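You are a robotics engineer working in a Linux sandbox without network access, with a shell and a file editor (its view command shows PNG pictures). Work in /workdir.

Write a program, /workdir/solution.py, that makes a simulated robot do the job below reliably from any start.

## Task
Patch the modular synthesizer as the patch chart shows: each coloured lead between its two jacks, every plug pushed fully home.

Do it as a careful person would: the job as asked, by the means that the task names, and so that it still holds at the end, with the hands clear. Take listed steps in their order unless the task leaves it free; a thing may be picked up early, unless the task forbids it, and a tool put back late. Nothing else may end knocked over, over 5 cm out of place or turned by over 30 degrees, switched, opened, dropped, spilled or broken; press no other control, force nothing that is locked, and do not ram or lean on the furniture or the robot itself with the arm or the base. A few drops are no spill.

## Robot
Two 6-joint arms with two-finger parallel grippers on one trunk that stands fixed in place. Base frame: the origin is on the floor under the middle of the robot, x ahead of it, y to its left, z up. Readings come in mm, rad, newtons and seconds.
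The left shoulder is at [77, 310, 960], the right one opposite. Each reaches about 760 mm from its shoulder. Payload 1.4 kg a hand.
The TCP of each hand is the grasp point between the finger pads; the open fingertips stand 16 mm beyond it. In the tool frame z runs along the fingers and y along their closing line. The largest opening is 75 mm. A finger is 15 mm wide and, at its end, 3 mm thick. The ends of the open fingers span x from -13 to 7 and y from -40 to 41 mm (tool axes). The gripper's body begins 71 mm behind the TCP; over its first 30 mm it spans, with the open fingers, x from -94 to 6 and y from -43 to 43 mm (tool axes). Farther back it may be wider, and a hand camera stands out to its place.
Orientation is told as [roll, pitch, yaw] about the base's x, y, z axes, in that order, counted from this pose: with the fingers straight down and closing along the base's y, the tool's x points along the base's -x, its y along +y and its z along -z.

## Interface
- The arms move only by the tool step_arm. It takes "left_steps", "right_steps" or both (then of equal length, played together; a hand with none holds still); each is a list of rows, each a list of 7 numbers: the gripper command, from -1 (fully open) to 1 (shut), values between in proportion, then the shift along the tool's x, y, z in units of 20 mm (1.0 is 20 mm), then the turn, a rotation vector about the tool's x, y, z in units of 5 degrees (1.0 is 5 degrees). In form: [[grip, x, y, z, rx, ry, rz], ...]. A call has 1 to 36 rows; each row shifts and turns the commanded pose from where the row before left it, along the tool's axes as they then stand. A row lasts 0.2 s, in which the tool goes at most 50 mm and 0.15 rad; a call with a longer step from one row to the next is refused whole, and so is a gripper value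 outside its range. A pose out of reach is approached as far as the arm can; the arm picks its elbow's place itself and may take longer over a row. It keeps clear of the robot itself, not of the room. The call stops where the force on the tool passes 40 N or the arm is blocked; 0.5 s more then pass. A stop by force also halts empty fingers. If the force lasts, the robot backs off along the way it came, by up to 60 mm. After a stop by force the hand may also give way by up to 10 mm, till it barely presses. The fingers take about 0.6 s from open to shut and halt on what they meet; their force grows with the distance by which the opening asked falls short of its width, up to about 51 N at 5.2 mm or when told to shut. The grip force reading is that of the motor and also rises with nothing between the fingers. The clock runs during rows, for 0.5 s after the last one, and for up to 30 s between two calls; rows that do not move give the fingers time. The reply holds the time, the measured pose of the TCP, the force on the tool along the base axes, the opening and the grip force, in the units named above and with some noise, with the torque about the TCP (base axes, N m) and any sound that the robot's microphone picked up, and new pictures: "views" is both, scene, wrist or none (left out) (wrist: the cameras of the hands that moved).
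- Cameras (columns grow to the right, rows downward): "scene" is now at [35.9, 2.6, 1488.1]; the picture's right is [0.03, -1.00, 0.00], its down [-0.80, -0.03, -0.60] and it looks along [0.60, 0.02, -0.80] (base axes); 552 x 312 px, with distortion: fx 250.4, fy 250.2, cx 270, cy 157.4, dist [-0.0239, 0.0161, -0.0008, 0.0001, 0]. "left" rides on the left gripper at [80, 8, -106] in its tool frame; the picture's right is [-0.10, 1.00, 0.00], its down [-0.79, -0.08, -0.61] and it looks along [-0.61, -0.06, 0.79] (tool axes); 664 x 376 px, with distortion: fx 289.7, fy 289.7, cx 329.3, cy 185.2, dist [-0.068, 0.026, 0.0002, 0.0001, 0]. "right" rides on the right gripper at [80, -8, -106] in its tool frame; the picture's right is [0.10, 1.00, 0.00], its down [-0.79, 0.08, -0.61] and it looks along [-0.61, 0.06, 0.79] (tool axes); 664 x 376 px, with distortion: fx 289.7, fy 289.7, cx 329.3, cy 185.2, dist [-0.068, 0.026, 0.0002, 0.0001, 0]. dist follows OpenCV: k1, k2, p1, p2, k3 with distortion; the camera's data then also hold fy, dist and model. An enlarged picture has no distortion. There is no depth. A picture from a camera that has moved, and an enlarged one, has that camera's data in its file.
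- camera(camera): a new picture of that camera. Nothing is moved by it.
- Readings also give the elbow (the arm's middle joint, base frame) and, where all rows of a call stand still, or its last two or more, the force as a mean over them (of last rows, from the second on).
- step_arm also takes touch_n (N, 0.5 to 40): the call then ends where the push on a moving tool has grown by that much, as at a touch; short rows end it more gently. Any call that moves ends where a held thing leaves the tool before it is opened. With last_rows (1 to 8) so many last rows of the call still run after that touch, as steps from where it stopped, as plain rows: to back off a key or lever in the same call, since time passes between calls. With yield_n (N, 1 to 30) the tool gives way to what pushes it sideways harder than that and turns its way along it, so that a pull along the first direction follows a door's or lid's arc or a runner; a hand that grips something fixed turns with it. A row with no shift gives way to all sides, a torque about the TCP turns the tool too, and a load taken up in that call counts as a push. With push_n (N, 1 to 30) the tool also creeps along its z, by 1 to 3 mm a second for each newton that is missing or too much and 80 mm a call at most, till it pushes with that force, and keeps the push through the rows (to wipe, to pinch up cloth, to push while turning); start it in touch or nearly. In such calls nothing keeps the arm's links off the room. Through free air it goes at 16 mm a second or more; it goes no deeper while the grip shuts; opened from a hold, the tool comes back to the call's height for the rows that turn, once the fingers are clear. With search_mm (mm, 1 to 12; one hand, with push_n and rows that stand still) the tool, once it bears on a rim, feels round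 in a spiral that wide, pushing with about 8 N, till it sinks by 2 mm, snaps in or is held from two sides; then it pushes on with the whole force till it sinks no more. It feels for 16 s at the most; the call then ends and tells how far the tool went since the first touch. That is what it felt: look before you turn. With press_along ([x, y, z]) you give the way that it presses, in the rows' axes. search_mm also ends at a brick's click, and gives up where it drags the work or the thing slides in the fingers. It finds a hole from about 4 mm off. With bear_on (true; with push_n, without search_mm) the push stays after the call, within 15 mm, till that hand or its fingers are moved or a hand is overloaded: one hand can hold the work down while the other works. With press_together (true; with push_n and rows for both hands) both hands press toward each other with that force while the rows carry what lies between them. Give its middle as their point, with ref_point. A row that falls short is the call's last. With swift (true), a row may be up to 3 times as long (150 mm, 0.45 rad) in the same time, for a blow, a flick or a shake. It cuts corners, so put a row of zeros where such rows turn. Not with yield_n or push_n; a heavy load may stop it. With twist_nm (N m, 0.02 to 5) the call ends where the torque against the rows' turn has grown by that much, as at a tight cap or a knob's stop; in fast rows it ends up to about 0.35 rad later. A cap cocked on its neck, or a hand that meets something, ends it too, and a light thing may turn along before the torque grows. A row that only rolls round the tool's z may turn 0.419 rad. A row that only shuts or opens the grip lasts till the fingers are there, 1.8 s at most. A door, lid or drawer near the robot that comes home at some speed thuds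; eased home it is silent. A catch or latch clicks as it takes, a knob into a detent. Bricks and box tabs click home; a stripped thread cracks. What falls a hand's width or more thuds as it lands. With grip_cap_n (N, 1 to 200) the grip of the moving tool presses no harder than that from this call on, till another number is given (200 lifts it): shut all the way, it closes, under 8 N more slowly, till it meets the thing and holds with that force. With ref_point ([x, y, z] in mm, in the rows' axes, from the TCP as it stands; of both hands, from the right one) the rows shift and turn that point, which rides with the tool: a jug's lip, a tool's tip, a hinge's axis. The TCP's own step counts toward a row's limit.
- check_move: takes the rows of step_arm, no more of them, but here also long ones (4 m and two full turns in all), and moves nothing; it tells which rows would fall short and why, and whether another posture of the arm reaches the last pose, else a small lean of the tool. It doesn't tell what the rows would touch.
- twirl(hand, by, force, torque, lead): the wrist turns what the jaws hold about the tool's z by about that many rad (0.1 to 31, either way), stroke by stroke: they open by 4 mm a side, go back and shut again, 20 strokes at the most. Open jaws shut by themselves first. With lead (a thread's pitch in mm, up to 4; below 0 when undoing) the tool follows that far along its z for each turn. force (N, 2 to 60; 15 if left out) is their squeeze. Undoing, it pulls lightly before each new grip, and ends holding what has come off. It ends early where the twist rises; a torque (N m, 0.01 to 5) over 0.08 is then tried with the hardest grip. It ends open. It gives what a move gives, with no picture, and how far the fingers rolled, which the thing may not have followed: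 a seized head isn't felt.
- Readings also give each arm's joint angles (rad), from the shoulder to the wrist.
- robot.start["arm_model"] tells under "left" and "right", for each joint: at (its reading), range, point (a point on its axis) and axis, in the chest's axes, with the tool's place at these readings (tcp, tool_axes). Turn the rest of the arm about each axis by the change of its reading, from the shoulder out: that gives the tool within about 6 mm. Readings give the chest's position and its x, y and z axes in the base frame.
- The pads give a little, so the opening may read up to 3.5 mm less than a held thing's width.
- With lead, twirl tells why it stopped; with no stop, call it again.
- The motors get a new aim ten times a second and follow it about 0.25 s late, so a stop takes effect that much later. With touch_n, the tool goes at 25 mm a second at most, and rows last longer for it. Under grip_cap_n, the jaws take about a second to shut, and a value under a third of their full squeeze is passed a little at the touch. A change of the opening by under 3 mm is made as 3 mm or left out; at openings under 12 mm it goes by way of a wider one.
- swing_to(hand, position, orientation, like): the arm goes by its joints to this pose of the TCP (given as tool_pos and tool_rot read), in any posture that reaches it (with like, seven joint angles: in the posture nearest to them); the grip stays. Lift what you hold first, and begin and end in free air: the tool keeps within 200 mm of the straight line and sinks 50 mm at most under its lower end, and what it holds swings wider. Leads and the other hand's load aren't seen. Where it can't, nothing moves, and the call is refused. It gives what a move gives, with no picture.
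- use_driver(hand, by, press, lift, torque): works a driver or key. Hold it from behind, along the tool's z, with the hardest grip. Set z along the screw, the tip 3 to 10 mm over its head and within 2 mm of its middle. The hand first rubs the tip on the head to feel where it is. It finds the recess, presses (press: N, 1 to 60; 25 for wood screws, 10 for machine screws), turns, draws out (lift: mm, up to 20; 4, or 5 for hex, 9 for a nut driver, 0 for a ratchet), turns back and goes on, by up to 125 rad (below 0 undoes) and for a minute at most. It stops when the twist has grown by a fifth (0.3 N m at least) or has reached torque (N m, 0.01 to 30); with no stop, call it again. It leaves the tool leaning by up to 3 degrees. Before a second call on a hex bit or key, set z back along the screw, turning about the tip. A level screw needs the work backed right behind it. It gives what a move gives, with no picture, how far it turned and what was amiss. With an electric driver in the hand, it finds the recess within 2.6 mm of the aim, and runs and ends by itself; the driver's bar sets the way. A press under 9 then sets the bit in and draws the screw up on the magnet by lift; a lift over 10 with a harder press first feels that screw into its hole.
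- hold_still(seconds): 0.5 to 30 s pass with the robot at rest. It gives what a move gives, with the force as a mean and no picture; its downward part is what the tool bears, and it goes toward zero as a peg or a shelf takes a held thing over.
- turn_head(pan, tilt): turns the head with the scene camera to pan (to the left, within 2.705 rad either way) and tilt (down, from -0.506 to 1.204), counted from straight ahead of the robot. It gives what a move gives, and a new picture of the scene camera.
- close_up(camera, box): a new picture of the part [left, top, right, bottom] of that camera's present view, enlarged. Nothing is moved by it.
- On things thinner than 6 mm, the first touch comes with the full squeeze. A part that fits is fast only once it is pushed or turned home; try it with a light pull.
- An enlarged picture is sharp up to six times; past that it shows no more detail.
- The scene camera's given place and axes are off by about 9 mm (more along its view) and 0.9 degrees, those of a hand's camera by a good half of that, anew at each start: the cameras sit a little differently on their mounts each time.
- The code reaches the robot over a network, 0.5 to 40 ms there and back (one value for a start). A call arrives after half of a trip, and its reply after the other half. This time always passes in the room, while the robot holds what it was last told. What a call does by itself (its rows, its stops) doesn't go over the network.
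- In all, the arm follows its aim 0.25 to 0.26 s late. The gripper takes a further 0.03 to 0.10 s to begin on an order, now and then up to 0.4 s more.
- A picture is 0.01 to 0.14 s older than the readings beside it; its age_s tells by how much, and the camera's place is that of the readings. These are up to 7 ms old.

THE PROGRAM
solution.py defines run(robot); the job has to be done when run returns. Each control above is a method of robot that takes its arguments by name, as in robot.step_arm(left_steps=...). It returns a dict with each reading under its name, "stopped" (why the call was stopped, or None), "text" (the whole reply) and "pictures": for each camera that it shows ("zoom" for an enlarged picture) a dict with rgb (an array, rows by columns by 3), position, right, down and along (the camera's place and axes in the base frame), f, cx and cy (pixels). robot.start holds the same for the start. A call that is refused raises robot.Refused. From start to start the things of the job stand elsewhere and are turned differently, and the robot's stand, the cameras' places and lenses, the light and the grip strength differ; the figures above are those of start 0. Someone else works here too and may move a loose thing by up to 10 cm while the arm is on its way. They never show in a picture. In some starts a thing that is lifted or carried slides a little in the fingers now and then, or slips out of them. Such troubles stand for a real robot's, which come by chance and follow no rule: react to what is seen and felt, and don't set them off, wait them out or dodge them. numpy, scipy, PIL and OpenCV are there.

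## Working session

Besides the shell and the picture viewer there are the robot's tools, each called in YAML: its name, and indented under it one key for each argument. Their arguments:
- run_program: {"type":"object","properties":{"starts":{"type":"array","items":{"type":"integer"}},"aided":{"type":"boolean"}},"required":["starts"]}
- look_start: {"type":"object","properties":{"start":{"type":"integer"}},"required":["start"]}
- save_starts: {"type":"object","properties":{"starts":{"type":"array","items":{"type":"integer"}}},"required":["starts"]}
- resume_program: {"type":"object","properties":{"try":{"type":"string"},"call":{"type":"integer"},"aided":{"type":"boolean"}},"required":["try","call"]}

Start 0 reads:
time: 0.0
left_tool_pos: [266.2, 454.1, 994.4]
left_tool_rot: [0.014, -0.002, 0.002]
left_ft_force: [1.9, 0.4, -0.2]
left_moment: [0.0, 0.02, 0.02]
left_gripper_width: 75.0
left_grasp_force: 0.1
left_joint angles: [-0.546, 0.075, 0.0, 1.689, 1.368, 1.581, -0.545]
left_elbow: [94.1, 320.8, 1222.8]
right_tool_pos: [285.9, -169.9, 996.6]
right_tool_rot: [-0.008, 0.014, 0.0]
right_ft_force: [-0.1, 0.2, 0.0]
right_moment: [-0.03, 0.01, -0.01]
right_gripper_width: 75.0
right_grasp_force: 0.0
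right_joint angles: [0.45, 0.12, 0.0, 1.634, 1.403, 1.573, 0.45]
right_elbow: [106.1, -277.9, 1222.0]
chest position: [0.1, 0.1, 959.8]
chest axes: [[1.0, 0.0, 0.0], [0.0, 1.0, 0.0], [0.0, 0.0, 1.0]]
head pan, tilt: [0.031, 0.923]
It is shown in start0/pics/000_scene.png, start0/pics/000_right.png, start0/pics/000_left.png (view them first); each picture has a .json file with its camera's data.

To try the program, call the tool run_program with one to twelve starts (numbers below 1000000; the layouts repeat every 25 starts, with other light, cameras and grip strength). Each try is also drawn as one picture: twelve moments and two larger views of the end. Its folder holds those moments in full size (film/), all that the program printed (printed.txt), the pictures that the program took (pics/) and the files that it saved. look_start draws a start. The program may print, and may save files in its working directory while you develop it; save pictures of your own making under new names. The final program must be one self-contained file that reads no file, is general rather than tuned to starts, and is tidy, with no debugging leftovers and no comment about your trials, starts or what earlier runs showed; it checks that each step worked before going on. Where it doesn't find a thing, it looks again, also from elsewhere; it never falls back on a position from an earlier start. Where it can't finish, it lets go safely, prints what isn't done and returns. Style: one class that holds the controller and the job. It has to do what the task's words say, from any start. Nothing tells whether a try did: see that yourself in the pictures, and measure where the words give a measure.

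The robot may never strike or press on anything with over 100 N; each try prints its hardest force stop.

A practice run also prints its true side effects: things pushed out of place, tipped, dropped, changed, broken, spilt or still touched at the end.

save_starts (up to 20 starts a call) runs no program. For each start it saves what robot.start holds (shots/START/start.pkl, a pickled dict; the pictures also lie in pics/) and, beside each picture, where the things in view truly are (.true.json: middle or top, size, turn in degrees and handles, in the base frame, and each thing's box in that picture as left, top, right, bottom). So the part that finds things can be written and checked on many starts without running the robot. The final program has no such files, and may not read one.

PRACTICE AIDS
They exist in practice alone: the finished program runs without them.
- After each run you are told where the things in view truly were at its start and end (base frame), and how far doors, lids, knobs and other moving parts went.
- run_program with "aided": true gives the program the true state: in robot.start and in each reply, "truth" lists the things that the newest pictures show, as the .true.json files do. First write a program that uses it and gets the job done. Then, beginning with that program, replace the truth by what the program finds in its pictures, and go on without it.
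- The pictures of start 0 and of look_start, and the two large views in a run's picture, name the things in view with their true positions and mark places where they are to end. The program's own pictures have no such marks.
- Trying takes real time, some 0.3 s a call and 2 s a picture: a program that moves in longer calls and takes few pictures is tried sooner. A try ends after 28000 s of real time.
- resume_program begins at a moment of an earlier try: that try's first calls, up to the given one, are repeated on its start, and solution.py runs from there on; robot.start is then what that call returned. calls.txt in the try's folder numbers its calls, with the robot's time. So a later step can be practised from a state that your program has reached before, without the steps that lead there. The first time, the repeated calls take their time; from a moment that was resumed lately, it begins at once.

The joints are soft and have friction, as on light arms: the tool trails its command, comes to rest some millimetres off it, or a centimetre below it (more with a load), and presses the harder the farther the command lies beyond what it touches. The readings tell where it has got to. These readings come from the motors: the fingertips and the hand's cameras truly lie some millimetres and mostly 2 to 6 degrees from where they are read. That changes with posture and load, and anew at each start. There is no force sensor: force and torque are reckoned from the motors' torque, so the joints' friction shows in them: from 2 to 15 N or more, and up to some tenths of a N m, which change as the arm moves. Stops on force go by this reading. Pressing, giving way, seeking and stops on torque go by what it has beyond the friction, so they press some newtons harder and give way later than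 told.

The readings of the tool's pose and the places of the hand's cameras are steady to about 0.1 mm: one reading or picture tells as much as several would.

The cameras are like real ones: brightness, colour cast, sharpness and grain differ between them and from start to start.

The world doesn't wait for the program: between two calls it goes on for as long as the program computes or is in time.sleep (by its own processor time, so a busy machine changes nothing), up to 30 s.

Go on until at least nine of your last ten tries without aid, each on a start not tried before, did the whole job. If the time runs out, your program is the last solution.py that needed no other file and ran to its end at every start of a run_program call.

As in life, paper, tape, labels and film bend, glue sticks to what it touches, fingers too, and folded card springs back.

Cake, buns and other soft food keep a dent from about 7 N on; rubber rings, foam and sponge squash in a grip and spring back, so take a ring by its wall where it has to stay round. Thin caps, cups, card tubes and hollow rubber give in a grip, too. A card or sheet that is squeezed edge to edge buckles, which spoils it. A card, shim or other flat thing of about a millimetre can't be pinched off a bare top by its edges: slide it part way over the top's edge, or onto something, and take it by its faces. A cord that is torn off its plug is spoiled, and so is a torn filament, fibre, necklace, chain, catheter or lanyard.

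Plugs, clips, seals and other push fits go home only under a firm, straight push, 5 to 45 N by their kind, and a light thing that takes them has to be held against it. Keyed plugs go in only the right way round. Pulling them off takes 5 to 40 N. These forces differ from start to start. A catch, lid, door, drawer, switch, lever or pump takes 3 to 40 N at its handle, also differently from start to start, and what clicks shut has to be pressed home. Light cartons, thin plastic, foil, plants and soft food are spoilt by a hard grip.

```bash
cd /workdir; ls -laR . | head -50; cat start0/pics/*.json; nproc; free -g; python3 -c "import cv2, scipy, numpy; print(cv2.__version__, scipy.__version__, numpy.__version__)"; python3 --version
```

```text
.:
total 16
drwxr-xr-x  4 agent agent 4096 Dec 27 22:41 .
drwxr-xr-x 22 root  root  4096 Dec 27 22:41 ..
drwxr-xr-x  2 agent agent 4096 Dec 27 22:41 pics
drwxr-xr-x  3 agent agent 4096 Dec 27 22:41 start0

./pics:
total 8
drwxr-xr-x 2 agent agent 4096 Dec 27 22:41 .
drwxr-xr-x 4 agent agent 4096 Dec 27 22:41 ..

./start0:
total 12
drwxr-xr-x 3 agent agent 4096 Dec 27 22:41 .
drwxr-xr-x 4 agent agent 4096 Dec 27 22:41 ..
drwxr-xr-x 2 agent agent 4096 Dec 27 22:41 pics

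./start0/pics:
total 976
drwxr-xr-x 2 agent agent   4096 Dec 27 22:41 .
drwxr-xr-x 3 agent agent   4096 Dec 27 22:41 ..
-rw-r--r-- 1 agent agent    270 Jan  1  1970 000_left.json
-rw-r--r-- 1 agent agent 341532 Jan  1  1970 000_left.png
-rw-r--r-- 1 agent agent    273 Jan  1  1970 000_right.json
-rw-r--r-- 1 agent agent 326859 Jan  1  1970 000_right.png
-rw-r--r-- 1 agent agent    272 Jan  1  1970 000_scene.json
-rw-r--r-- 1 agent agent 306104 Jan  1  1970 000_scene.png
{"position": [186.8, 461.0, 1100.7], "right": [0.0941, 0.9955, 0.0142], "down": [0.7858, -0.083, 0.6129], "along": [0.6113, -0.0465, -0.79], "f": 289.7, "cx": 329.3, "cy": 185.2, "fy": 289.7, "dist": [-0.068, 0.026, 0.0002, 0.0001, 0], "model": "radial", "age_s": 0.041}{"position": [208.1, -177.0, 1103.6], "right": [-0.0987, 0.995, -0.0073], "down": [0.7948, 0.0832, 0.6011], "along": [0.5988, 0.0535, -0.7991], "f": 289.7, "cx": 329.3, "cy": 185.2, "fy": 289.7, "dist": [-0.068, 0.026, 0.0002, 0.0001, 0], "model": "radial", "age_s": 0.023}{"position": [35.9, 2.6, 1488.1], "right": [0.0317, -0.9995, 0.0], "down": [-0.7968, -0.0253, -0.6037], "along": [0.6034, 0.0191, -0.7972], "f": 250.4, "cx": 270.0, "cy": 157.4, "fy": 250.2, "dist": [-0.0239, 0.0161, -0.0008, 0.0001, 0], "model": "radial", "age_s": 0.044}2
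               total        used        free      shared  buff/cache   available
Mem:               3           0           3           0           0           3
Swap:              0           0           0
4.12.0 1.16.1 2.3.5
Python 3.13.15
```

View /workdir/start0/pics/000_scene.png

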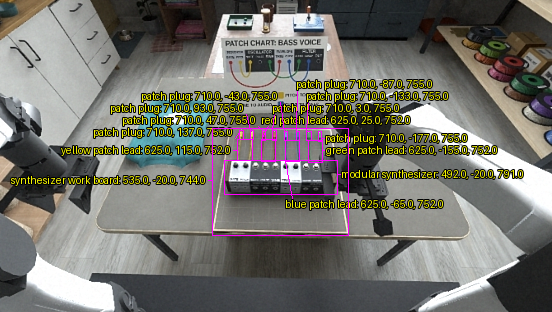

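View /workdir/start0/pics/000_right.png

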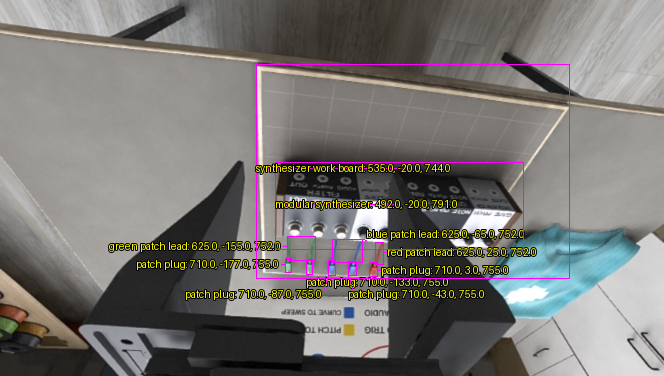

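View /workdir/start0/pics/000_left.png

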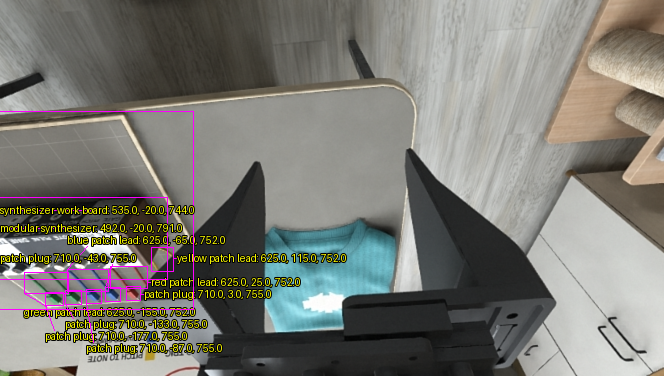

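save_starts:
  starts: [0,1,2,3,4,5,6,7,8,9,10,11]

```text
shots/0: start.pkl, pics/000_scene.true.json, pics/000_right.true.json, pics/000_left.true.json
shots/1: start.pkl, pics/000_scene.true.json, pics/000_right.true.json, pics/000_left.true.json
shots/2: start.pkl, pics/000_scene.true.json, pics/000_right.true.json, pics/000_left.true.json
shots/3: start.pkl, pics/000_scene.true.json, pics/000_right.true.json, pics/000_left.true.json
shots/4: start.pkl, pics/000_scene.true.json, pics/000_right.true.json, pics/000_left.true.json
shots/5: start.pkl, pics/000_scene.true.json, pics/000_right.true.json, pics/000_left.true.json
shots/6: start.pkl, pics/000_scene.true.json, pics/000_right.true.json, pics/000_left.true.json
shots/7: start.pkl, pics/000_scene.true.json, pics/000_right.true.json, pics/000_left.true.json
shots/8: start.pkl, pics/000_scene.true.json, pics/000_right.true.json, pics/000_left.true.json
shots/9: start.pkl, pics/000_scene.true.json, pics/000_right.true.json, pics/000_left.true.json
shots/10: start.pkl, pics/000_scene.true.json, pics/000_right.true.json, pics/000_left.true.json
shots/11: start.pkl, pics/000_scene.true.json, pics/000_right.true.json, pics/000_left.true.json
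```

```bash
cd /workdir; ls -R shots/0; cat shots/0/pics/000_scene.true.json; python3 -c "
import pickle
d=pickle.load(open('shots/0/start.pkl','rb'))
for k,v in d.items():
    if k=='pictures':
        for c,p in v.items(): print(c,{a:(b if a!='rgb' else b.shape) for a,b in p.items()})
    else: print(k,repr(v))
"
```

```text
shots/0:
pics
start.pkl

shots/0/pics:
000_left.json
000_left.png
000_left.true.json
000_right.json
000_right.png
000_right.true.json
000_scene.json
000_scene.png
000_scene.true.json
{"time_s": 0.0, "things": [{"name": "red patch lead", "centre": [625.0, 25.0, 752.0], "corners": [[687.0, 47.0, 755.0], [578.0, 42.0, 751.0], [580.0, 10.0, 751.0], [687.0, 3.0, 755.0]], "top_z": 755.0, "box": [261, 139, 275, 161]}, {"name": "patch plug", "centre": [710.0, 47.0, 755.0], "size": [12.0, 12.0, 51.0], "yaw": -90.0, "tilt": 90, "foot_top_z": [749.0, 761.0], "box": [262, 130, 265, 140]}, {"name": "patch plug", "centre": [710.0, 3.0, 755.0], "size": [12.0, 12.0, 51.0], "yaw": -90.0, "tilt": 90, "foot_top_z": [749.0, 761.0], "box": [272, 130, 276, 140]}, {"name": "yellow patch lead", "centre": [625.0, 115.0, 752.0], "corners": [[687.0, 137.0, 755.0], [579.0, 131.0, 751.0], [576.0, 102.0, 751.0], [687.0, 93.0, 755.0]], "top_z": 755.0, "box": [237, 139, 252, 160]}, {"name": "patch plug", "centre": [710.0, 137.0, 755.0], "size": [12.0, 12.0, 51.0], "yaw": -90.0, "tilt": 90, "foot_top_z": [749.0, 761.0], "box": [239, 130, 243, 139]}, {"name": "patch plug", "centre": [710.0, 93.0, 755.0], "size": [12.0, 12.0, 51.0], "yaw": -90.0, "tilt": 90, "foot_top_z": [749.0, 761.0], "box": [250, 130, 253, 139]}, {"name": "green patch lead", "centre": [625.0, -155.0, 752.0], "corners": [[687.0, -133.0, 755.0], [579.0, -139.0, 751.0], [582.0, -175.0, 751.0], [687.0, -177.0, 755.0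]], "top_z": 755.0, "box": [308, 140, 322, 162]}, {"name": "patch plug", "centre": [710.0, -133.0, 755.0], "size": [12.0, 12.0, 51.0], "yaw": -90.0, "tilt": 90, "foot_top_z": [749.0, 761.0], "box": [306, 131, 311, 140]}, {"name": "patch plug", "centre": [710.0, -177.0, 755.0], "size": [12.0, 12.0, 51.0], "yaw": -90.0, "tilt": 90, "foot_top_z": [749.0, 761.0], "box": [318, 131, 321, 141]}, {"name": "blue patch lead", "centre": [625.0, -65.0, 752.0], "corners": [[687.0, -43.0, 755.0], [578.0, -54.0, 751.0], [579.0, -81.0, 751.0], [687.0, -87.0, 755.0]], "top_z": 755.0, "box": [285, 140, 299, 161]}, {"name": "patch plug", "centre": [710.0, -43.0, 755.0], "size": [12.0, 12.0, 51.0], "yaw": -90.0, "tilt": 90, "foot_top_z": [749.0, 761.0], "box": [284, 131, 287, 140]}, {"name": "patch plug", "centre": [710.0, -87.0, 755.0], "size": [12.0, 12.0, 51.0], "yaw": -90.0, "tilt": 90, "foot_top_z": [749.0, 761.0], "box": [296, 131, 299, 140]}, {"name": "modular synthesizer", "centre": [492.0, -20.0, 791.0], "size": [354.0, 87.0, 85.0], "yaw": -90.0, "tilt": 0, "foot_top_z": [749.0, 834.0], "box": [224, 160, 337, 194]}, {"name": "synthesizer work board", "centre": [535.0, -20.0, 744.0], "size": [420.0, 440.0, 9.0], "yaw": -90.0, "tilt": 0, "foot_top_z": [740.0, 749.0], "box": [212, 128, 348, 235]}]}stopped None
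text 'time: 0.0\nleft_tool_pos: [266.2, 454.1, 994.4]\nleft_tool_rot: [0.014, -0.002, 0.002]\nleft_ft_force: [1.9, 0.4, -0.2]\nleft_moment: [0.0, 0.02, 0.02]\nleft_gripper_width: 75.0\nleft_grasp_force: 0.1\nleft_joint angles: [-0.546, 0.075, 0.0, 1.689, 1.368, 1.581, -0.545]\nleft_elbow: [94.1, 320.8, 1222.8]\nright_tool_pos: [285.9, -169.9, 996.6]\nright_tool_rot: [-0.008, 0.014, 0.0]\nright_ft_force: [-0.1, 0.2, 0.0]\nright_moment: [-0.03, 0.01, -0.01]\nright_gripper_width: 75.0\nright_grasp_force: 0.0\nright_joint angles: [0.45, 0.12, 0.0, 1.634, 1.403, 1.573, 0.45]\nright_elbow: [106.1, -277.9, 1222.0]\nchest position: [0.1, 0.1, 959.8]\nchest axes: [[1.0, 0.0, 0.0], [0.0, 1.0, 0.0], [0.0, 0.0, 1.0]]\nhead pan, tilt: [0.031, 0.923]'
time 0.0
left_tool_pos [266.2, 454.1, 994.4]
left_tool_rot [0.014, -0.002, 0.002]
left_ft_force [1.9, 0.4, -0.2]
left_moment [0.0, 0.02, 0.02]
left_gripper_width 75.0
left_grasp_force 0.1
left_joint angles [-0.546, 0.075, 0.0, 1.689, 1.368, 1.581, -0.545]
left_elbow [94.1, 320.8, 1222.8]
right_tool_pos [285.9, -169.9, 996.6]
right_tool_rot [-0.008, 0.014, 0.0]
right_ft_force [-0.1, 0.2, 0.0]
right_moment [-0.03, 0.01, -0.01]
right_gripper_width 75.0
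right_grasp_force 0.0
right_joint angles [0.45, 0.12, 0.0, 1.634, 1.403, 1.573, 0.45]
right_elbow [106.1, -277.9, 1222.0]
chest position [0.1, 0.1, 959.8]
chest axes [[1.0, 0.0, 0.0], [0.0, 1.0, 0.0], [0.0, 0.0, 1.0]]
head pan, tilt [0.031, 0.923]
scene {'position': array([  35.9,    2.6, 1488.1]), 'right': array([ 0.0317, -0.9995,  0.    ]), 'down': array([-0.7968, -0.0253, -0.6037]), 'along': array([ 0.6034,  0.0191, -0.7972]), 'f': 250.4, 'cx': 270.0, 'cy': 157.4, 'fy': 250.2, 'dist': array([-0.0239,  0.0161, -0.0008,  0.0001,  0.    ]), 'model': 'radial', 'age_s': 0.044, 'rgb': (312, 552, 3)}
right {'position': array([ 208.1, -177. , 1103.6]), 'right': array([-0.0987,  0.995 , -0.0073]), 'down': array([0.7948, 0.0832, 0.6011]), 'along': array([ 0.5988,  0.0535, -0.7991]), 'f': 289.7, 'cx': 329.3, 'cy': 185.2, 'fy': 289.7, 'dist': array([-0.068 ,  0.026 ,  0.0002,  0.0001,  0.    ]), 'model': 'radial', 'age_s': 0.023, 'rgb': (376, 664, 3)}
left {'position': array([ 186.8,  461. , 1100.7]), 'right': array([0.0941, 0.9955, 0.0142]), 'down': array([ 0.7858, -0.083 ,  0.6129]), 'along': array([ 0.6113, -0.0465, -0.79  ]), 'f': 289.7, 'cx': 329.3, 'cy': 185.2, 'fy': 289.7, 'dist': array([-0.068 ,  0.026 ,  0.0002,  0.0001,  0.    ]), 'model': 'radial', 'age_s': 0.041, 'rgb': (376, 664, 3)}
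arm_model {'left': {'at': [-0.54629, 0.07505, 0.0, 1.68983, 1.36764, 1.58197, -0.54384], 'range': [[-2.58309, 3.01942], [-1.53589, 2.05949], [0.0, 0.0], [0.03491, 3.05433], [-1.53589, 1.53589], [0.03491, 3.10669], [-2.05949, 2.05949]], 'point': [[60.0, 300.0, -40.9], [77.1, 310.4, 0.0], [77.1, 310.4, 0.0], [94.0, 320.7, 263.3], [309.3, 451.6, 274.9], [343.6, 472.5, 201.2], [310.0, 452.4, 165.6]], 'axis': [[0.0, 0.0, -1.0], [-0.5195, 0.8545, 0.0], [0.0, 0.0, 0.0], [-0.5195, 0.8545, 0.0], [-0.5195, 0.8545, 0.0], [0.8544, 0.5195, 0.0091], [-0.0019, -0.0143, 0.9999]], 'slides': [False, False, False, False, False, False, False], 'tcp': [266.2, 454.2, 34.5], 'tool_axes': [[-1.0, -0.0026, -0.002], [-0.0026, 0.9999, 0.0143], [0.0019, 0.0143, -0.9999]]}, 'right': {'at': [0.45047, 0.1199, 0.0, 1.63433, 1.40324, 1.57289, 0.44977], 'range': [[-2.58309, 3.01942], [-1.53589, 2.05949], [0.0, 0.0], [0.03491, 3.05433], [-1.53589, 1.53589], [0.03491, 3.10669], [-2.05949, 2.05949]], 'point': [[60.0, -300.0, -40.9], [78.0, -291.3, 0.0], [78.0, -291.3, 0.0], [106.4, -277.5, 262.1], [333.1, -167.9, 276.4], [367.6, -151.2, 201.8], [331.6, -168.7, 167.1]], 'axis': [[0.0, 0.0, 1.0], [-0.4353, 0.9003, 0.0], [0.0, 0.0, 0.0], [-0.4353, 0.9003, 0.0], [-0.4353, 0.9003, 0.0], [-0.9002, -0.4353, 0.0158], [-0.0134, -0.0087, -0.9999]], 'slides': [False, False, False, False, False, False, False], 'tcp': [285.9, -169.9, 36.7], 'tool_axes': [[-0.9999, -0.0006, 0.0134], [-0.0007, 1.0, -0.0087], [-0.0134, -0.0087, -0.9999]]}}
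```

```bash
cd /workdir; python3 -c "
import json
for s in range(12):
    d=json.load(open(f'shots/{s}/pics/000_scene.true.json'))
    print('---',s)
    for t in d['things']:
        print('  ',t['name'],t['centre'],t.get('size'),t.get('yaw'),t.get('tilt'), t.get('foot_top_z'))
" | head -150
python3 -c "
import cv2,numpy as np
ims=[cv2.imread(f'shots/{s}/pics/000_scene.png') for s in range(12)]
print([i.shape for i in ims])
rows=[np.hstack(ims[i:i+3]) for i in range(0,12,3)]
cv2.imwrite('/tmp/m.png',np.vstack(rows))
"
```

```text
--- 0
   red patch lead [625.0, 25.0, 752.0] None None None None
   patch plug [710.0, 47.0, 755.0] [12.0, 12.0, 51.0] -90.0 90 [749.0, 761.0]
   patch plug [710.0, 3.0, 755.0] [12.0, 12.0, 51.0] -90.0 90 [749.0, 761.0]
   yellow patch lead [625.0, 115.0, 752.0] None None None None
   patch plug [710.0, 137.0, 755.0] [12.0, 12.0, 51.0] -90.0 90 [749.0, 761.0]
   patch plug [710.0, 93.0, 755.0] [12.0, 12.0, 51.0] -90.0 90 [749.0, 761.0]
   green patch lead [625.0, -155.0, 752.0] None None None None
   patch plug [710.0, -133.0, 755.0] [12.0, 12.0, 51.0] -90.0 90 [749.0, 761.0]
   patch plug [710.0, -177.0, 755.0] [12.0, 12.0, 51.0] -90.0 90 [749.0, 761.0]
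   blue patch lead [625.0, -65.0, 752.0] None None None None
   patch plug [710.0, -43.0, 755.0] [12.0, 12.0, 51.0] -90.0 90 [749.0, 761.0]
   patch plug [710.0, -87.0, 755.0] [12.0, 12.0, 51.0] -90.0 90 [749.0, 761.0]
   modular synthesizer [492.0, -20.0, 791.0] [354.0, 87.0, 85.0] -90.0 0 [749.0, 834.0]
   synthesizer work board [535.0, -20.0, 744.0] [420.0, 440.0, 9.0] -90.0 0 [740.0, 749.0]
--- 1
   red patch lead [629.0, 34.0, 752.0] None None None None
   yellow patch lead [632.0, 124.0, 752.0] None None None None
   patch plug [719.0, 142.0, 755.0] [12.0, 12.0, 51.0] -92.0 90 [749.0, 761.0]
   green patch lead [622.0, -146.0, 752.0] None None None None
   patch plug [709.0, -127.0, 755.0] [12.0, 12.0, 51.0] -92.0 90 [749.0, 761.0]
   patch plug [707.0, -171.0, 755.0] [12.0, 12.0, 51.0] -92.0 90 [749.0, 761.0]
   blue patch lead [626.0, -57.0, 752.0] None None None None
   patch plug [711.0, -81.0, 755.0] [12.0, 12.0, 51.0] -92.0 90 [749.0, 761.0]
--- 2
   red patch lead [625.0, 25.0, 752.0] None None None None
   patch plug [710.0, 47.0, 755.0] [12.0, 12.0, 51.0] -90.0 90 [749.0, 761.0]
   patch plug [710.0, 3.0, 755.0] [12.0, 12.0, 51.0] -90.0 90 [749.0, 761.0]
   yellow patch lead [625.0, 115.0, 752.0] None None None None
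   patch plug [710.0, 137.0, 755.0] [12.0, 12.0, 51.0] -90.0 90 [749.0, 761.0]
   patch plug [710.0, 93.0, 755.0] [12.0, 12.0, 51.0] -90.0 90 [749.0, 761.0]
   green patch lead [625.0, -155.0, 752.0] None None None None
   patch plug [710.0, -133.0, 755.0] [12.0, 12.0, 51.0] -90.0 90 [749.0, 761.0]
   patch plug [710.0, -177.0, 755.0] [12.0, 12.0, 51.0] -90.0 90 [749.0, 761.0]
   blue patch lead [625.0, -65.0, 752.0] None None None None
   patch plug [710.0, -43.0, 755.0] [12.0, 12.0, 51.0] -90.0 90 [749.0, 761.0]
   patch plug [710.0, -87.0, 755.0] [12.0, 12.0, 51.0] -90.0 90 [749.0, 761.0]
   modular synthesizer [492.0, -20.0, 791.0] [354.0, 87.0, 85.0] -90.0 0 [749.0, 834.0]
   synthesizer work board [535.0, -20.0, 744.0] [420.0, 440.0, 9.0] -90.0 0 [740.0, 749.0]
--- 3
   red patch lead [625.0, 25.0, 752.0] None None None None
   patch plug [710.0, 47.0, 755.0] [12.0, 12.0, 51.0] -90.0 90 [749.0, 761.0]
   patch plug [710.0, 3.0, 755.0] [12.0, 12.0, 51.0] -90.0 90 [749.0, 761.0]
   yellow patch lead [625.0, 115.0, 752.0] None None None None
   patch plug [710.0, 137.0, 755.0] [12.0, 12.0, 51.0] -90.0 90 [749.0, 761.0]
   patch plug [710.0, 93.0, 755.0] [12.0, 12.0, 51.0] -90.0 90 [749.0, 761.0]
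   green patch lead [625.0, -155.0, 752.0] None None None None
   patch plug [710.0, -133.0, 755.0] [12.0, 12.0, 51.0] -90.0 90 [749.0, 761.0]
   patch plug [710.0, -177.0, 755.0] [12.0, 12.0, 51.0] -90.0 90 [749.0, 761.0]
   blue patch lead [625.0, -65.0, 752.0] None None None None
   patch plug [710.0, -43.0, 755.0] [12.0, 12.0, 51.0] -90.0 90 [749.0, 761.0]
   patch plug [710.0, -87.0, 755.0] [12.0, 12.0, 51.0] -90.0 90 [749.0, 761.0]
   modular synthesizer [492.0, -20.0, 791.0] [354.0, 87.0, 85.0] -90.0 0 [749.0, 834.0]
   synthesizer work board [535.0, -20.0, 744.0] [420.0, 440.0, 9.0] -90.0 0 [740.0, 749.0]
--- 4
   red patch lead [625.0, -25.0, 752.0] None None None None
   patch plug [710.0, -3.0, 755.0] [12.0, 12.0, 51.0] -90.0 90 [749.0, 761.0]
   patch plug [710.0, -47.0, 755.0] [12.0, 12.0, 51.0] -90.0 90 [749.0, 761.0]
   yellow patch lead [625.0, 65.0, 752.0] None None None None
   patch plug [710.0, 43.0, 755.0] [12.0, 12.0, 51.0] -90.0 90 [749.0, 761.0]
   green patch lead [625.0, -205.0, 752.0] None None None None
   patch plug [710.0, -183.0, 755.0] [12.0, 12.0, 51.0] -90.0 90 [749.0, 761.0]
   patch plug [710.0, -227.0, 755.0] [12.0, 12.0, 51.0] -90.0 90 [749.0, 761.0]
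   blue patch lead [625.0, -115.0, 752.0] None None None None
   patch plug [710.0, -93.0, 755.0] [12.0, 12.0, 51.0] -90.0 90 [749.0, 761.0]
   patch plug [710.0, -137.0, 755.0] [12.0, 12.0, 51.0] -90.0 90 [749.0, 761.0]
   modular synthesizer [492.0, -70.0, 791.0] [354.0, 87.0, 85.0] -90.0 0 [749.0, 834.0]
   synthesizer work board [535.0, -70.0, 744.0] [420.0, 440.0, 9.0] -90.0 0 [740.0, 749.0]
--- 5
   red patch lead [625.0, 25.0, 752.0] None None None None
   patch plug [710.0, 47.0, 755.0] [12.0, 12.0, 51.0] -90.0 90 [749.0, 761.0]
   patch plug [710.0, 3.0, 755.0] [12.0, 12.0, 51.0] -90.0 90 [749.0, 761.0]
   yellow patch lead [625.0, 115.0, 752.0] None None None None
   patch plug [710.0, 137.0, 755.0] [12.0, 12.0, 51.0] -90.0 90 [749.0, 761.0]
   patch plug [710.0, 93.0, 755.0] [12.0, 12.0, 51.0] -90.0 90 [749.0, 761.0]
   green patch lead [625.0, -155.0, 752.0] None None None None
   patch plug [710.0, -133.0, 755.0] [12.0, 12.0, 51.0] -90.0 90 [749.0, 761.0]
   patch plug [710.0, -177.0, 755.0] [12.0, 12.0, 51.0] -90.0 90 [749.0, 761.0]
   blue patch lead [625.0, -65.0, 752.0] None None None None
   patch plug [710.0, -43.0, 755.0] [12.0, 12.0, 51.0] -90.0 90 [749.0, 761.0]
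   patch plug [710.0, -87.0, 755.0] [12.0, 12.0, 51.0] -90.0 90 [749.0, 761.0]
   modular synthesizer [492.0, -20.0, 791.0] [354.0, 87.0, 85.0] -90.0 0 [749.0, 834.0]
   synthesizer work board [535.0, -20.0, 744.0] [420.0, 440.0, 9.0] -90.0 0 [740.0, 749.0]
--- 6
   red patch lead [625.0, 125.0, 752.0] None None None None
   patch plug [710.0, 147.0, 755.0] [12.0, 12.0, 51.0] -90.0 90 [749.0, 761.0]
   patch plug [710.0, 103.0, 755.0] [12.0, 12.0, 51.0] -90.0 90 [749.0, 761.0]
   yellow patch lead [625.0, 215.0, 752.0] None None None None
   patch plug [710.0, 237.0, 755.0] [12.0, 12.0, 51.0] -90.0 90 [749.0, 761.0]
   patch plug [710.0, 193.0, 755.0] [12.0, 12.0, 51.0] -90.0 90 [749.0, 761.0]
   green patch lead [625.0, -55.0, 752.0] None None None None
   patch plug [710.0, -33.0, 755.0] [12.0, 12.0, 51.0] -90.0 90 [749.0, 761.0]
   patch plug [710.0, -77.0, 755.0] [12.0, 12.0, 51.0] -90.0 90 [749.0, 761.0]
   blue patch lead [625.0, 35.0, 752.0] None None None None
   patch plug [710.0, 57.0, 755.0] [12.0, 12.0, 51.0] -90.0 90 [749.0, 761.0]
   patch plug [710.0, 13.0, 755.0] [12.0, 12.0, 51.0] -90.0 90 [749.0, 761.0]
   modular synthesizer [492.0, 80.0, 791.0] [354.0, 87.0, 85.0] -90.0 0 [749.0, 834.0]
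   synthesizer work board [535.0, 80.0, 744.0] [420.0, 440.0, 9.0] -90.0 0 [740.0, 749.0]
--- 7
   red patch lead [625.0, -75.0, 752.0] None None None None
   patch plug [710.0, -53.0, 755.0] [12.0, 12.0, 51.0] -90.0 90 [749.0, 761.0]
   patch plug [710.0, -97.0, 755.0] [12.0, 12.0, 51.0] -90.0 90 [749.0, 761.0]
   yellow patch lead [625.0, 15.0, 752.0] None None None None
   patch plug [710.0, 37.0, 755.0] [12.0, 12.0, 51.0] -90.0 90 [749.0, 761.0]
   patch plug [710.0, -7.0, 755.0] [12.0, 12.0, 51.0] -90.0 90 [749.0, 761.0]
   green patch lead [625.0, -255.0, 752.0] None None None None
   patch plug [710.0, -233.0, 755.0] [12.0, 12.0, 51.0] -90.0 90 [749.0, 761.0]
   patch plug [710.0, -277.0, 755.0] [12.0, 12.0, 51.0] -90.0 90 [749.0, 761.0]
   blue patch lead [625.0, -165.0, 752.0] None None None None
   patch plug [710.0, -143.0, 755.0] [12.0, 12.0, 51.0] -90.0 90 [749.0, 761.0]
   patch plug [710.0, -187.0, 755.0] [12.0, 12.0, 51.0] -90.0 90 [749.0, 761.0]
   modular synthesizer [492.0, -120.0, 791.0] [354.0, 87.0, 85.0] -90.0 0 [749.0, 834.0]
   synthesizer work board [535.0, -120.0, 744.0] [420.0, 440.0, 9.0] -90.0 0 [740.0, 749.0]
--- 8
   red patch lead [625.0, 25.0, 752.0] None None None None
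   patch plug [710.0, 47.0, 755.0] [12.0, 12.0, 51.0] -90.0 90 [749.0, 761.0]
   patch plug [710.0, 3.0, 755.0] [12.0, 12.0, 51.0] -90.0 90 [749.0, 761.0]
   yellow patch lead [625.0, 115.0, 752.0] None None None None
   patch plug [710.0, 137.0, 755.0] [12.0, 12.0, 51.0] -90.0 90 [749.0, 761.0]
   patch plug [710.0, 93.0, 755.0] [12.0, 12.0, 51.0] -90.0 90 [749.0, 761.0]
   green patch lead [625.0, -155.0, 752.0] None None None None
   patch plug [710.0, -133.0, 755.0] [12.0, 12.0, 51.0] -90.0 90 [749.0, 761.0]
   patch plug [710.0, -177.0, 755.0] [12.0, 12.0, 51.0] -90.0 90 [749.0, 761.0]
   blue patch lead [625.0, -65.0, 752.0] None None None None
   patch plug [710.0, -43.0, 755.0] [12.0, 12.0, 51.0] -90.0 90 [749.0, 761.0]
   patch plug [710.0, -87.0, 755.0] [12.0, 12.0, 51.0] -90.0 90 [749.0, 761.0]
   modular synthesizer [492.0, -20.0, 791.0] [354.0, 87.0, 85.0] -90.0 0 [749.0, 834.0]
   synthesizer work board [535.0, -20.0, 744.0] [420.0, 440.0, 9.0] -90.0 0 [740.0, 749.0]
--- 9
   red patch lead [625.0, 25.0, 752.0] None None None None
   patch plug [710.0, 47.0, 755.0] [12.0, 12.0, 51.0] -90.0 90 [749.0, 761.0]
   patch plug [710.0, 3.0, 755.0] [12.0, 12.0, 51.0] -90.0 90 [749.0, 761.0]
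   yellow patch lead [625.0, 115.0, 752.0] None None None None
   patch plug [710.0, 137.0, 755.0] [12.0, 12.0, 51.0] -90.0 90 [749.0, 761.0]
   patch plug [710.0, 93.0, 755.0] [12.0, 12.0, 51.0] -90.0 90 [749.0, 761.0]
   green patch lead [625.0, -155.0, 752.0] None None None None
   patch plug [710.0, -133.0, 755.0] [12.0, 12.0, 51.0] -90.0 90 [749.0, 761.0]
   patch plug [710.0, -177.0, 755.0] [12.0, 12.0, 51.0] -90.0 90 [749.0, 761.0]
   blue patch lead [625.0, -65.0, 752.0] None None None None
   patch plug [710.0, -43.0, 755.0] [12.0, 12.0, 51.0] -90.0 90 [749.0, 761.0]
   patch plug [710.0, -87.0, 755.0] [12.0, 12.0, 51.0] -90.0 90 [749.0, 761.0]
   modular synthesizer [492.0, -20.0, 791.0] [354.0, 87.0, 85.0] -90.0 0 [749.0, 834.0]
   synthesizer work board [535.0, -20.0, 744.0] [420.0, 440.0, 9.0] -90.0 0 [740.0, 749.0]
--- 10
   red patch lead [625.0, 75.0, 752.0] None None None None
   patch plug [710.0, 97.0, 755.0] [12.0, 12.0, 51.0] -90.0 90 [749.0, 761.0]
   patch plug [710.0, 53.0, 755.0] [12.0, 12.0, 51.0] -90.0 90 [749.0, 761.0]
   yellow patch lead [625.0, 165.0, 752.0] None None None None
   patch plug [710.0, 187.0, 755.0] [12.0, 12.0, 51.0] -90.0 90 [749.0, 761.0]
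   patch plug [710.0, 143.0, 755.0] [12.0, 12.0, 51.0] -90.0 90 [749.0, 761.0]
[(312, 552, 3), (312, 552, 3), (312, 552, 3), (312, 552, 3), (312, 552, 3), (312, 552, 3), (312, 552, 3), (312, 552, 3), (312, 552, 3), (312, 552, 3), (312, 552, 3), (312, 552, 3)]
```

View /tmp/m.png

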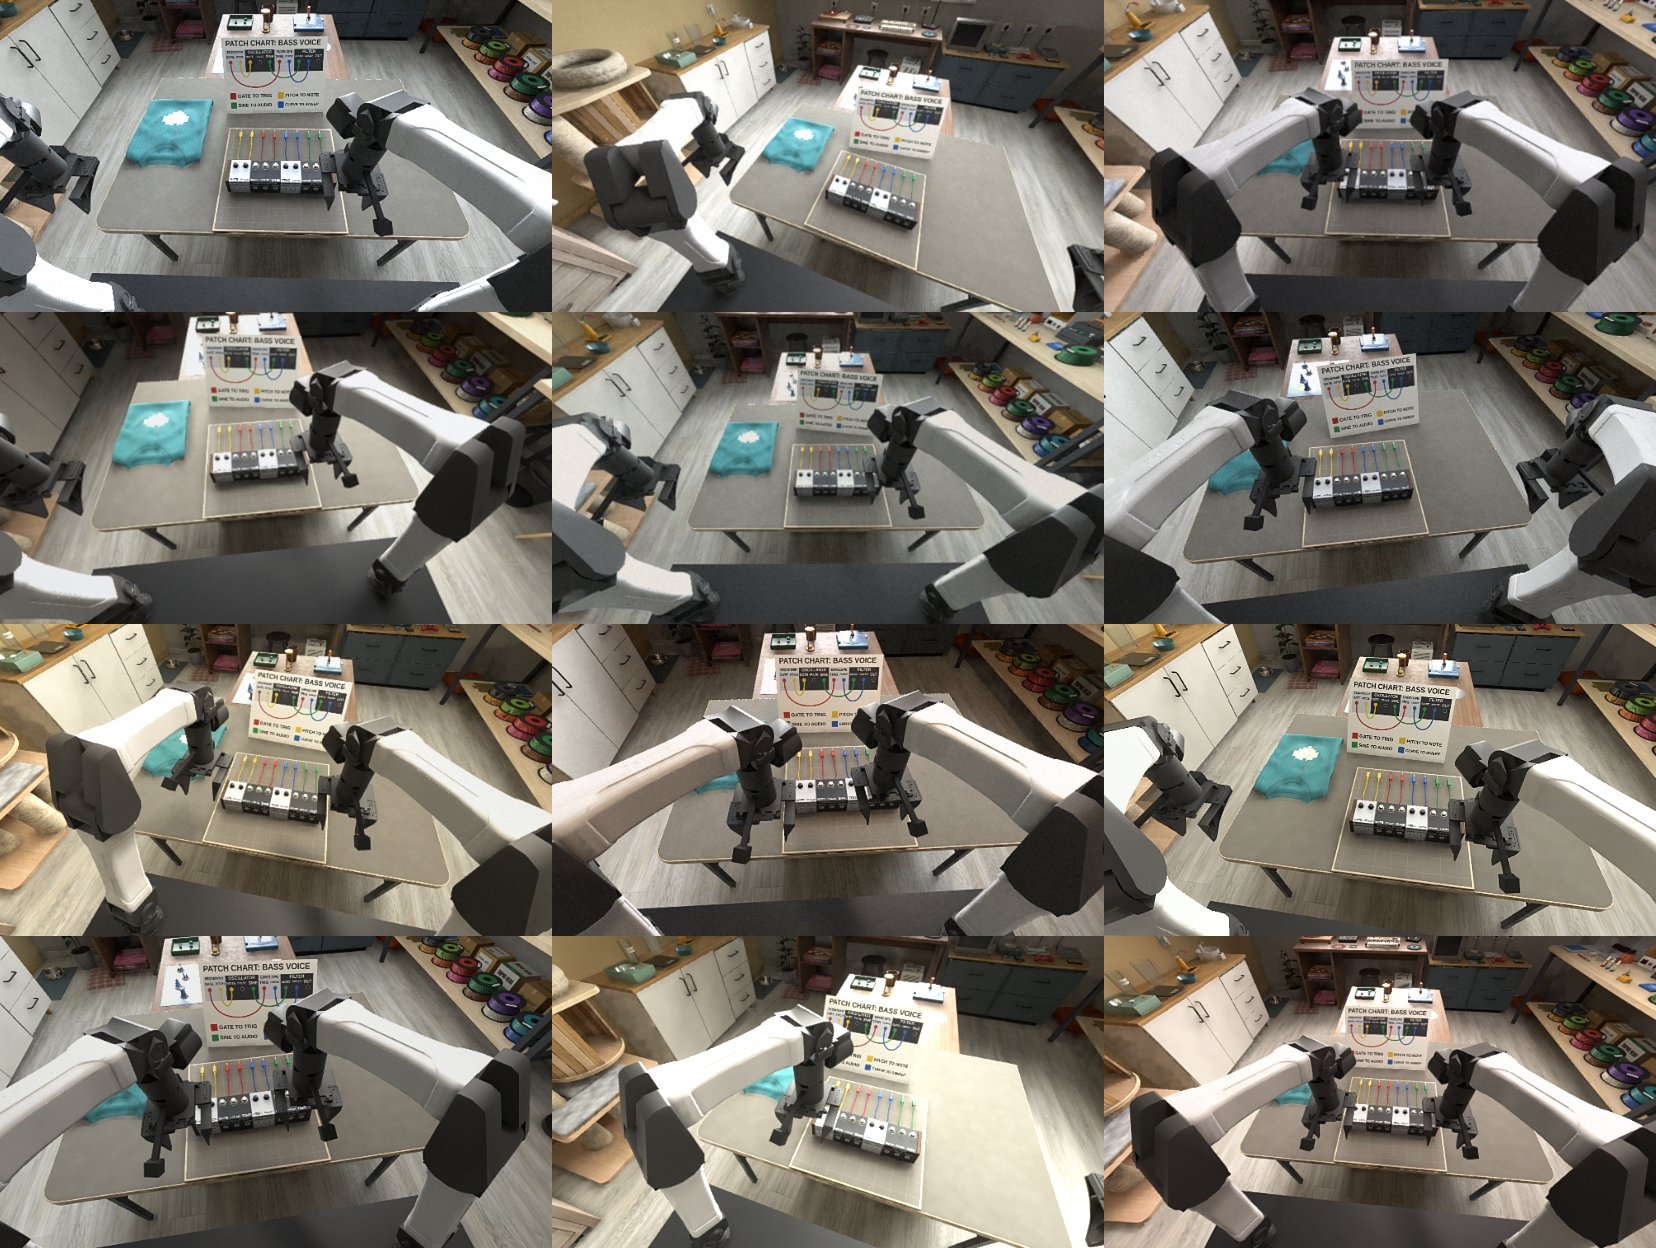

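save_starts:
  starts: [12,13,14,15,16,17,18,19,20,21,22,23,24]

```text
shots/12: start.pkl, pics/000_scene.true.json, pics/000_right.true.json, pics/000_left.true.json
shots/13: start.pkl, pics/000_scene.true.json, pics/000_right.true.json, pics/000_left.true.json
shots/14: start.pkl, pics/000_scene.true.json, pics/000_right.true.json, pics/000_left.true.json
shots/15: start.pkl, pics/000_scene.true.json, pics/000_right.true.json, pics/000_left.true.json
shots/16: start.pkl, pics/000_scene.true.json, pics/000_right.true.json, pics/000_left.true.json
shots/17: start.pkl, pics/000_scene.true.json, pics/000_right.true.json, pics/000_left.true.json
shots/18: start.pkl, pics/000_scene.true.json, pics/000_right.true.json, pics/000_left.true.json
shots/19: start.pkl, pics/000_scene.true.json, pics/000_right.true.json, pics/000_left.true.json
shots/20: start.pkl, pics/000_scene.true.json, pics/000_right.true.json, pics/000_left.true.json
shots/21: start.pkl, pics/000_scene.true.json, pics/000_right.true.json, pics/000_left.true.json
shots/22: start.pkl, pics/000_scene.true.json, pics/000_right.true.json, pics/000_left.true.json
shots/23: start.pkl, pics/000_scene.true.json, pics/000_right.true.json, pics/000_left.true.json
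shots/24: start.pkl, pics/000_scene.true.json, pics/000_right.true.json, pics/000_left.true.json
```

```bash
cd /workdir; cat > solution.py <<'EOF'
import numpy as np, pickle
def run(robot):
    print([a for a in dir(robot) if not a.startswith('_')])
    r=robot.close_up(camera='scene', box=[215,30,335,120])
    print(r['text']); print({k:v for k,v in r['pictures']['zoom'].items() if k!='rgb'}, r['pictures']['zoom']['rgb'].shape)
    r=robot.close_up(camera='scene', box=[215,120,345,205])
    r=robot.close_up(camera='scene', box=[220,150,290,200])
    r=robot.close_up(camera='right', box=[270,150,400,285])
    r=robot.close_up(camera='right', box=[270,250,340,285])
    print(r['text']); print({k:v for k,v in r['pictures']['zoom'].items() if k!='rgb'}, r['pictures']['zoom']['rgb'].shape)
    print(r.keys())
    print(r.get('truth'))
EOF
```

```text
(no output)
```

run_program:
  starts: [0]
  aided: true

```text
start 0: the program ran to its end; ended at 0 s after 5 calls; force stops 0; side effects: none; picture: runs/003_start0/film.png
truly, at the start (base frame, mm): red patch lead middle [625.0, 25.0, 752.0]; patch plug middle [710.0, 47.0, 755.0], turned -90.0 degrees; patch plug middle [710.0, 3.0, 755.0], turned -90.0 degrees; yellow patch lead middle [625.0, 115.0, 752.0]; patch plug middle [710.0, 137.0, 755.0], turned -90.0 degrees; patch plug middle [710.0, 93.0, 755.0], turned -90.0 degrees; green patch lead middle [625.0, -155.0, 752.0]; patch plug middle [710.0, -133.0, 755.0], turned -90.0 degrees; patch plug middle [710.0, -177.0, 755.0], turned -90.0 degrees; blue patch lead middle [625.0, -65.0, 752.0]; patch plug middle [710.0, -43.0, 755.0], turned -90.0 degrees; patch plug middle [710.0, -87.0, 755.0], turned -90.0 degrees; modular synthesizer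 middle [492.0, -20.0, 791.0], turned -90.0 degrees; synthesizer work board middle [535.0, -20.0, 744.0], turned -90.0 degrees
truly, at the end (base frame, mm): red patch lead middle [625.0, 25.0, 752.0]; patch plug middle [710.0, 47.0, 755.0], turned -90.0 degrees; patch plug middle [710.0, 3.0, 755.0], turned -90.0 degrees; yellow patch lead middle [625.0, 115.0, 752.0]; patch plug middle [710.0, 137.0, 755.0], turned -90.0 degrees; patch plug middle [710.0, 93.0, 755.0], turned -90.0 degrees; green patch lead middle [625.0, -155.0, 752.0]; patch plug middle [710.0, -133.0, 755.0], turned -90.0 degrees; patch plug middle [710.0, -177.0, 755.0], turned -90.0 degrees; blue patch lead middle [625.0, -65.0, 752.0]; patch plug middle [710.0, -43.0, 755.0], turned -90.0 degrees; patch plug middle [710.0, -87.0, 755.0], turned -90.0 degrees; modular synthesizer middle [492.0, -20.0, 791.0], turned -90.0 degrees; synthesizer work board middle [535.0, -20.0, 744.0], turned -90.0 degrees
': array([ 208.2, -177.1, 1103.6]), 'right': array([-0.098 ,  0.9951, -0.0074]), 'down': array([0.7948, 0.0828, 0.6012]), 'along': array([ 0.5989,  0.0531, -0.7991]), 'f': 2721.1, 'cx': 562.7, 'cy': -590.5, 'age_s': 0.033} (377, 664, 3)
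dict_keys(['stopped', 'text', '9.39 times; it has an f, cx and cy of its own', 'truth', 'pictures'])
[{'name': 'red patch lead', 'centre': [625.0, 25.0, 752.0], 'corners': [[687.0, 47.0, 755.0], [578.0, 42.0, 751.0], [580.0, 10.0, 751.0], [687.0, 3.0, 755.0]], 'top_z': 755.0}, {'name': 'patch plug', 'centre': [710.0, 47.0, 755.0], 'size': [12.0, 12.0, 51.0], 'yaw': -90.0, 'tilt': 90, 'foot_top_z': [749.0, 761.0]}, {'name': 'patch plug', 'centre': [710.0, 3.0, 755.0], 'size': [12.0, 12.0, 51.0], 'yaw': -90.0, 'tilt': 90, 'foot_top_z': [749.0, 761.0]}, {'name': 'yellow patch lead', 'centre': [625.0, 115.0, 752.0], 'corners': [[687.0, 137.0, 755.0], [579.0, 131.0, 751.0], [576.0, 102.0, 751.0], [687.0, 93.0, 755.0]], 'top_z': 755.0}, {'name': 'patch plug', 'centre': [710.0, 137.0, 755.0], 'size': [12.0, 12.0, 51.0], 'yaw': -90.0, 'tilt': 90, 'foot_top_z': [749.0, 761.0]}, {'name': 'patch plug', 'centre': [710.0, 93.0, 755.0], 'size': [12.0, 12.0, 51.0], 'yaw': -90.0, 'tilt': 90, 'foot_top_z': [749.0, 761.0]}, {'name': 'green patch lead', 'centre': [625.0, -155.0, 752.0], 'corners': [[687.0, -133.0, 755.0], [579.0, -139.0, 751.0], [582.0, -175.0, 751.0], [687.0, -177.0, 755.0]], 'top_z': 755.0}, {'name': 'patch plug', 'centre': [710.0, -133.0, 755.0], 'size': [12.0, 12.0, 51.0], 'yaw': -90.0, 'tilt': 90, 'foot_top_z': [749.0, 761.0]}, {'name': 'patch plug', 'centre': [710.0, -177.0, 755.0], 'size': [12.0, 12.0, 51.0], 'yaw': -90.0, 'tilt': 90, 'foot_top_z': [749.0, 761.0]}, {'name': 'blue patch lead', 'centre': [625.0, -65.0, 752.0], 'corners': [[687.0, -43.0, 755.0], [578.0, -54.0, 751.0], [579.0, -81.0, 751.0], [687.0, -87.0, 755.0]], 'top_z': 755.0}, {'name': 'patch plug', 'centre': [710.0, -43.0, 755.0], 'size': [12.0, 12.0, 51.0], 'yaw': -90.0, 'tilt': 90, 'foot_top_z':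 [749.0, 761.0]}, {'name': 'patch plug', 'centre': [710.0, -87.0, 755.0], 'size': [12.0, 12.0, 51.0], 'yaw': -90.0, 'tilt': 90, 'foot_top_z': [749.0, 761.0]}, {'name': 'modular synthesizer', 'centre': [492.0, -20.0, 791.0], 'size': [354.0, 87.0, 85.0], 'yaw': -90.0, 'tilt': 0, 'foot_top_z': [749.0, 834.0]}, {'name': 'synthesizer work board', 'centre': [535.0, -20.0, 744.0], 'size': [420.0, 440.0, 9.0], 'yaw': -90.0, 'tilt': 0, 'foot_top_z': [740.0, 749.0]}]
```

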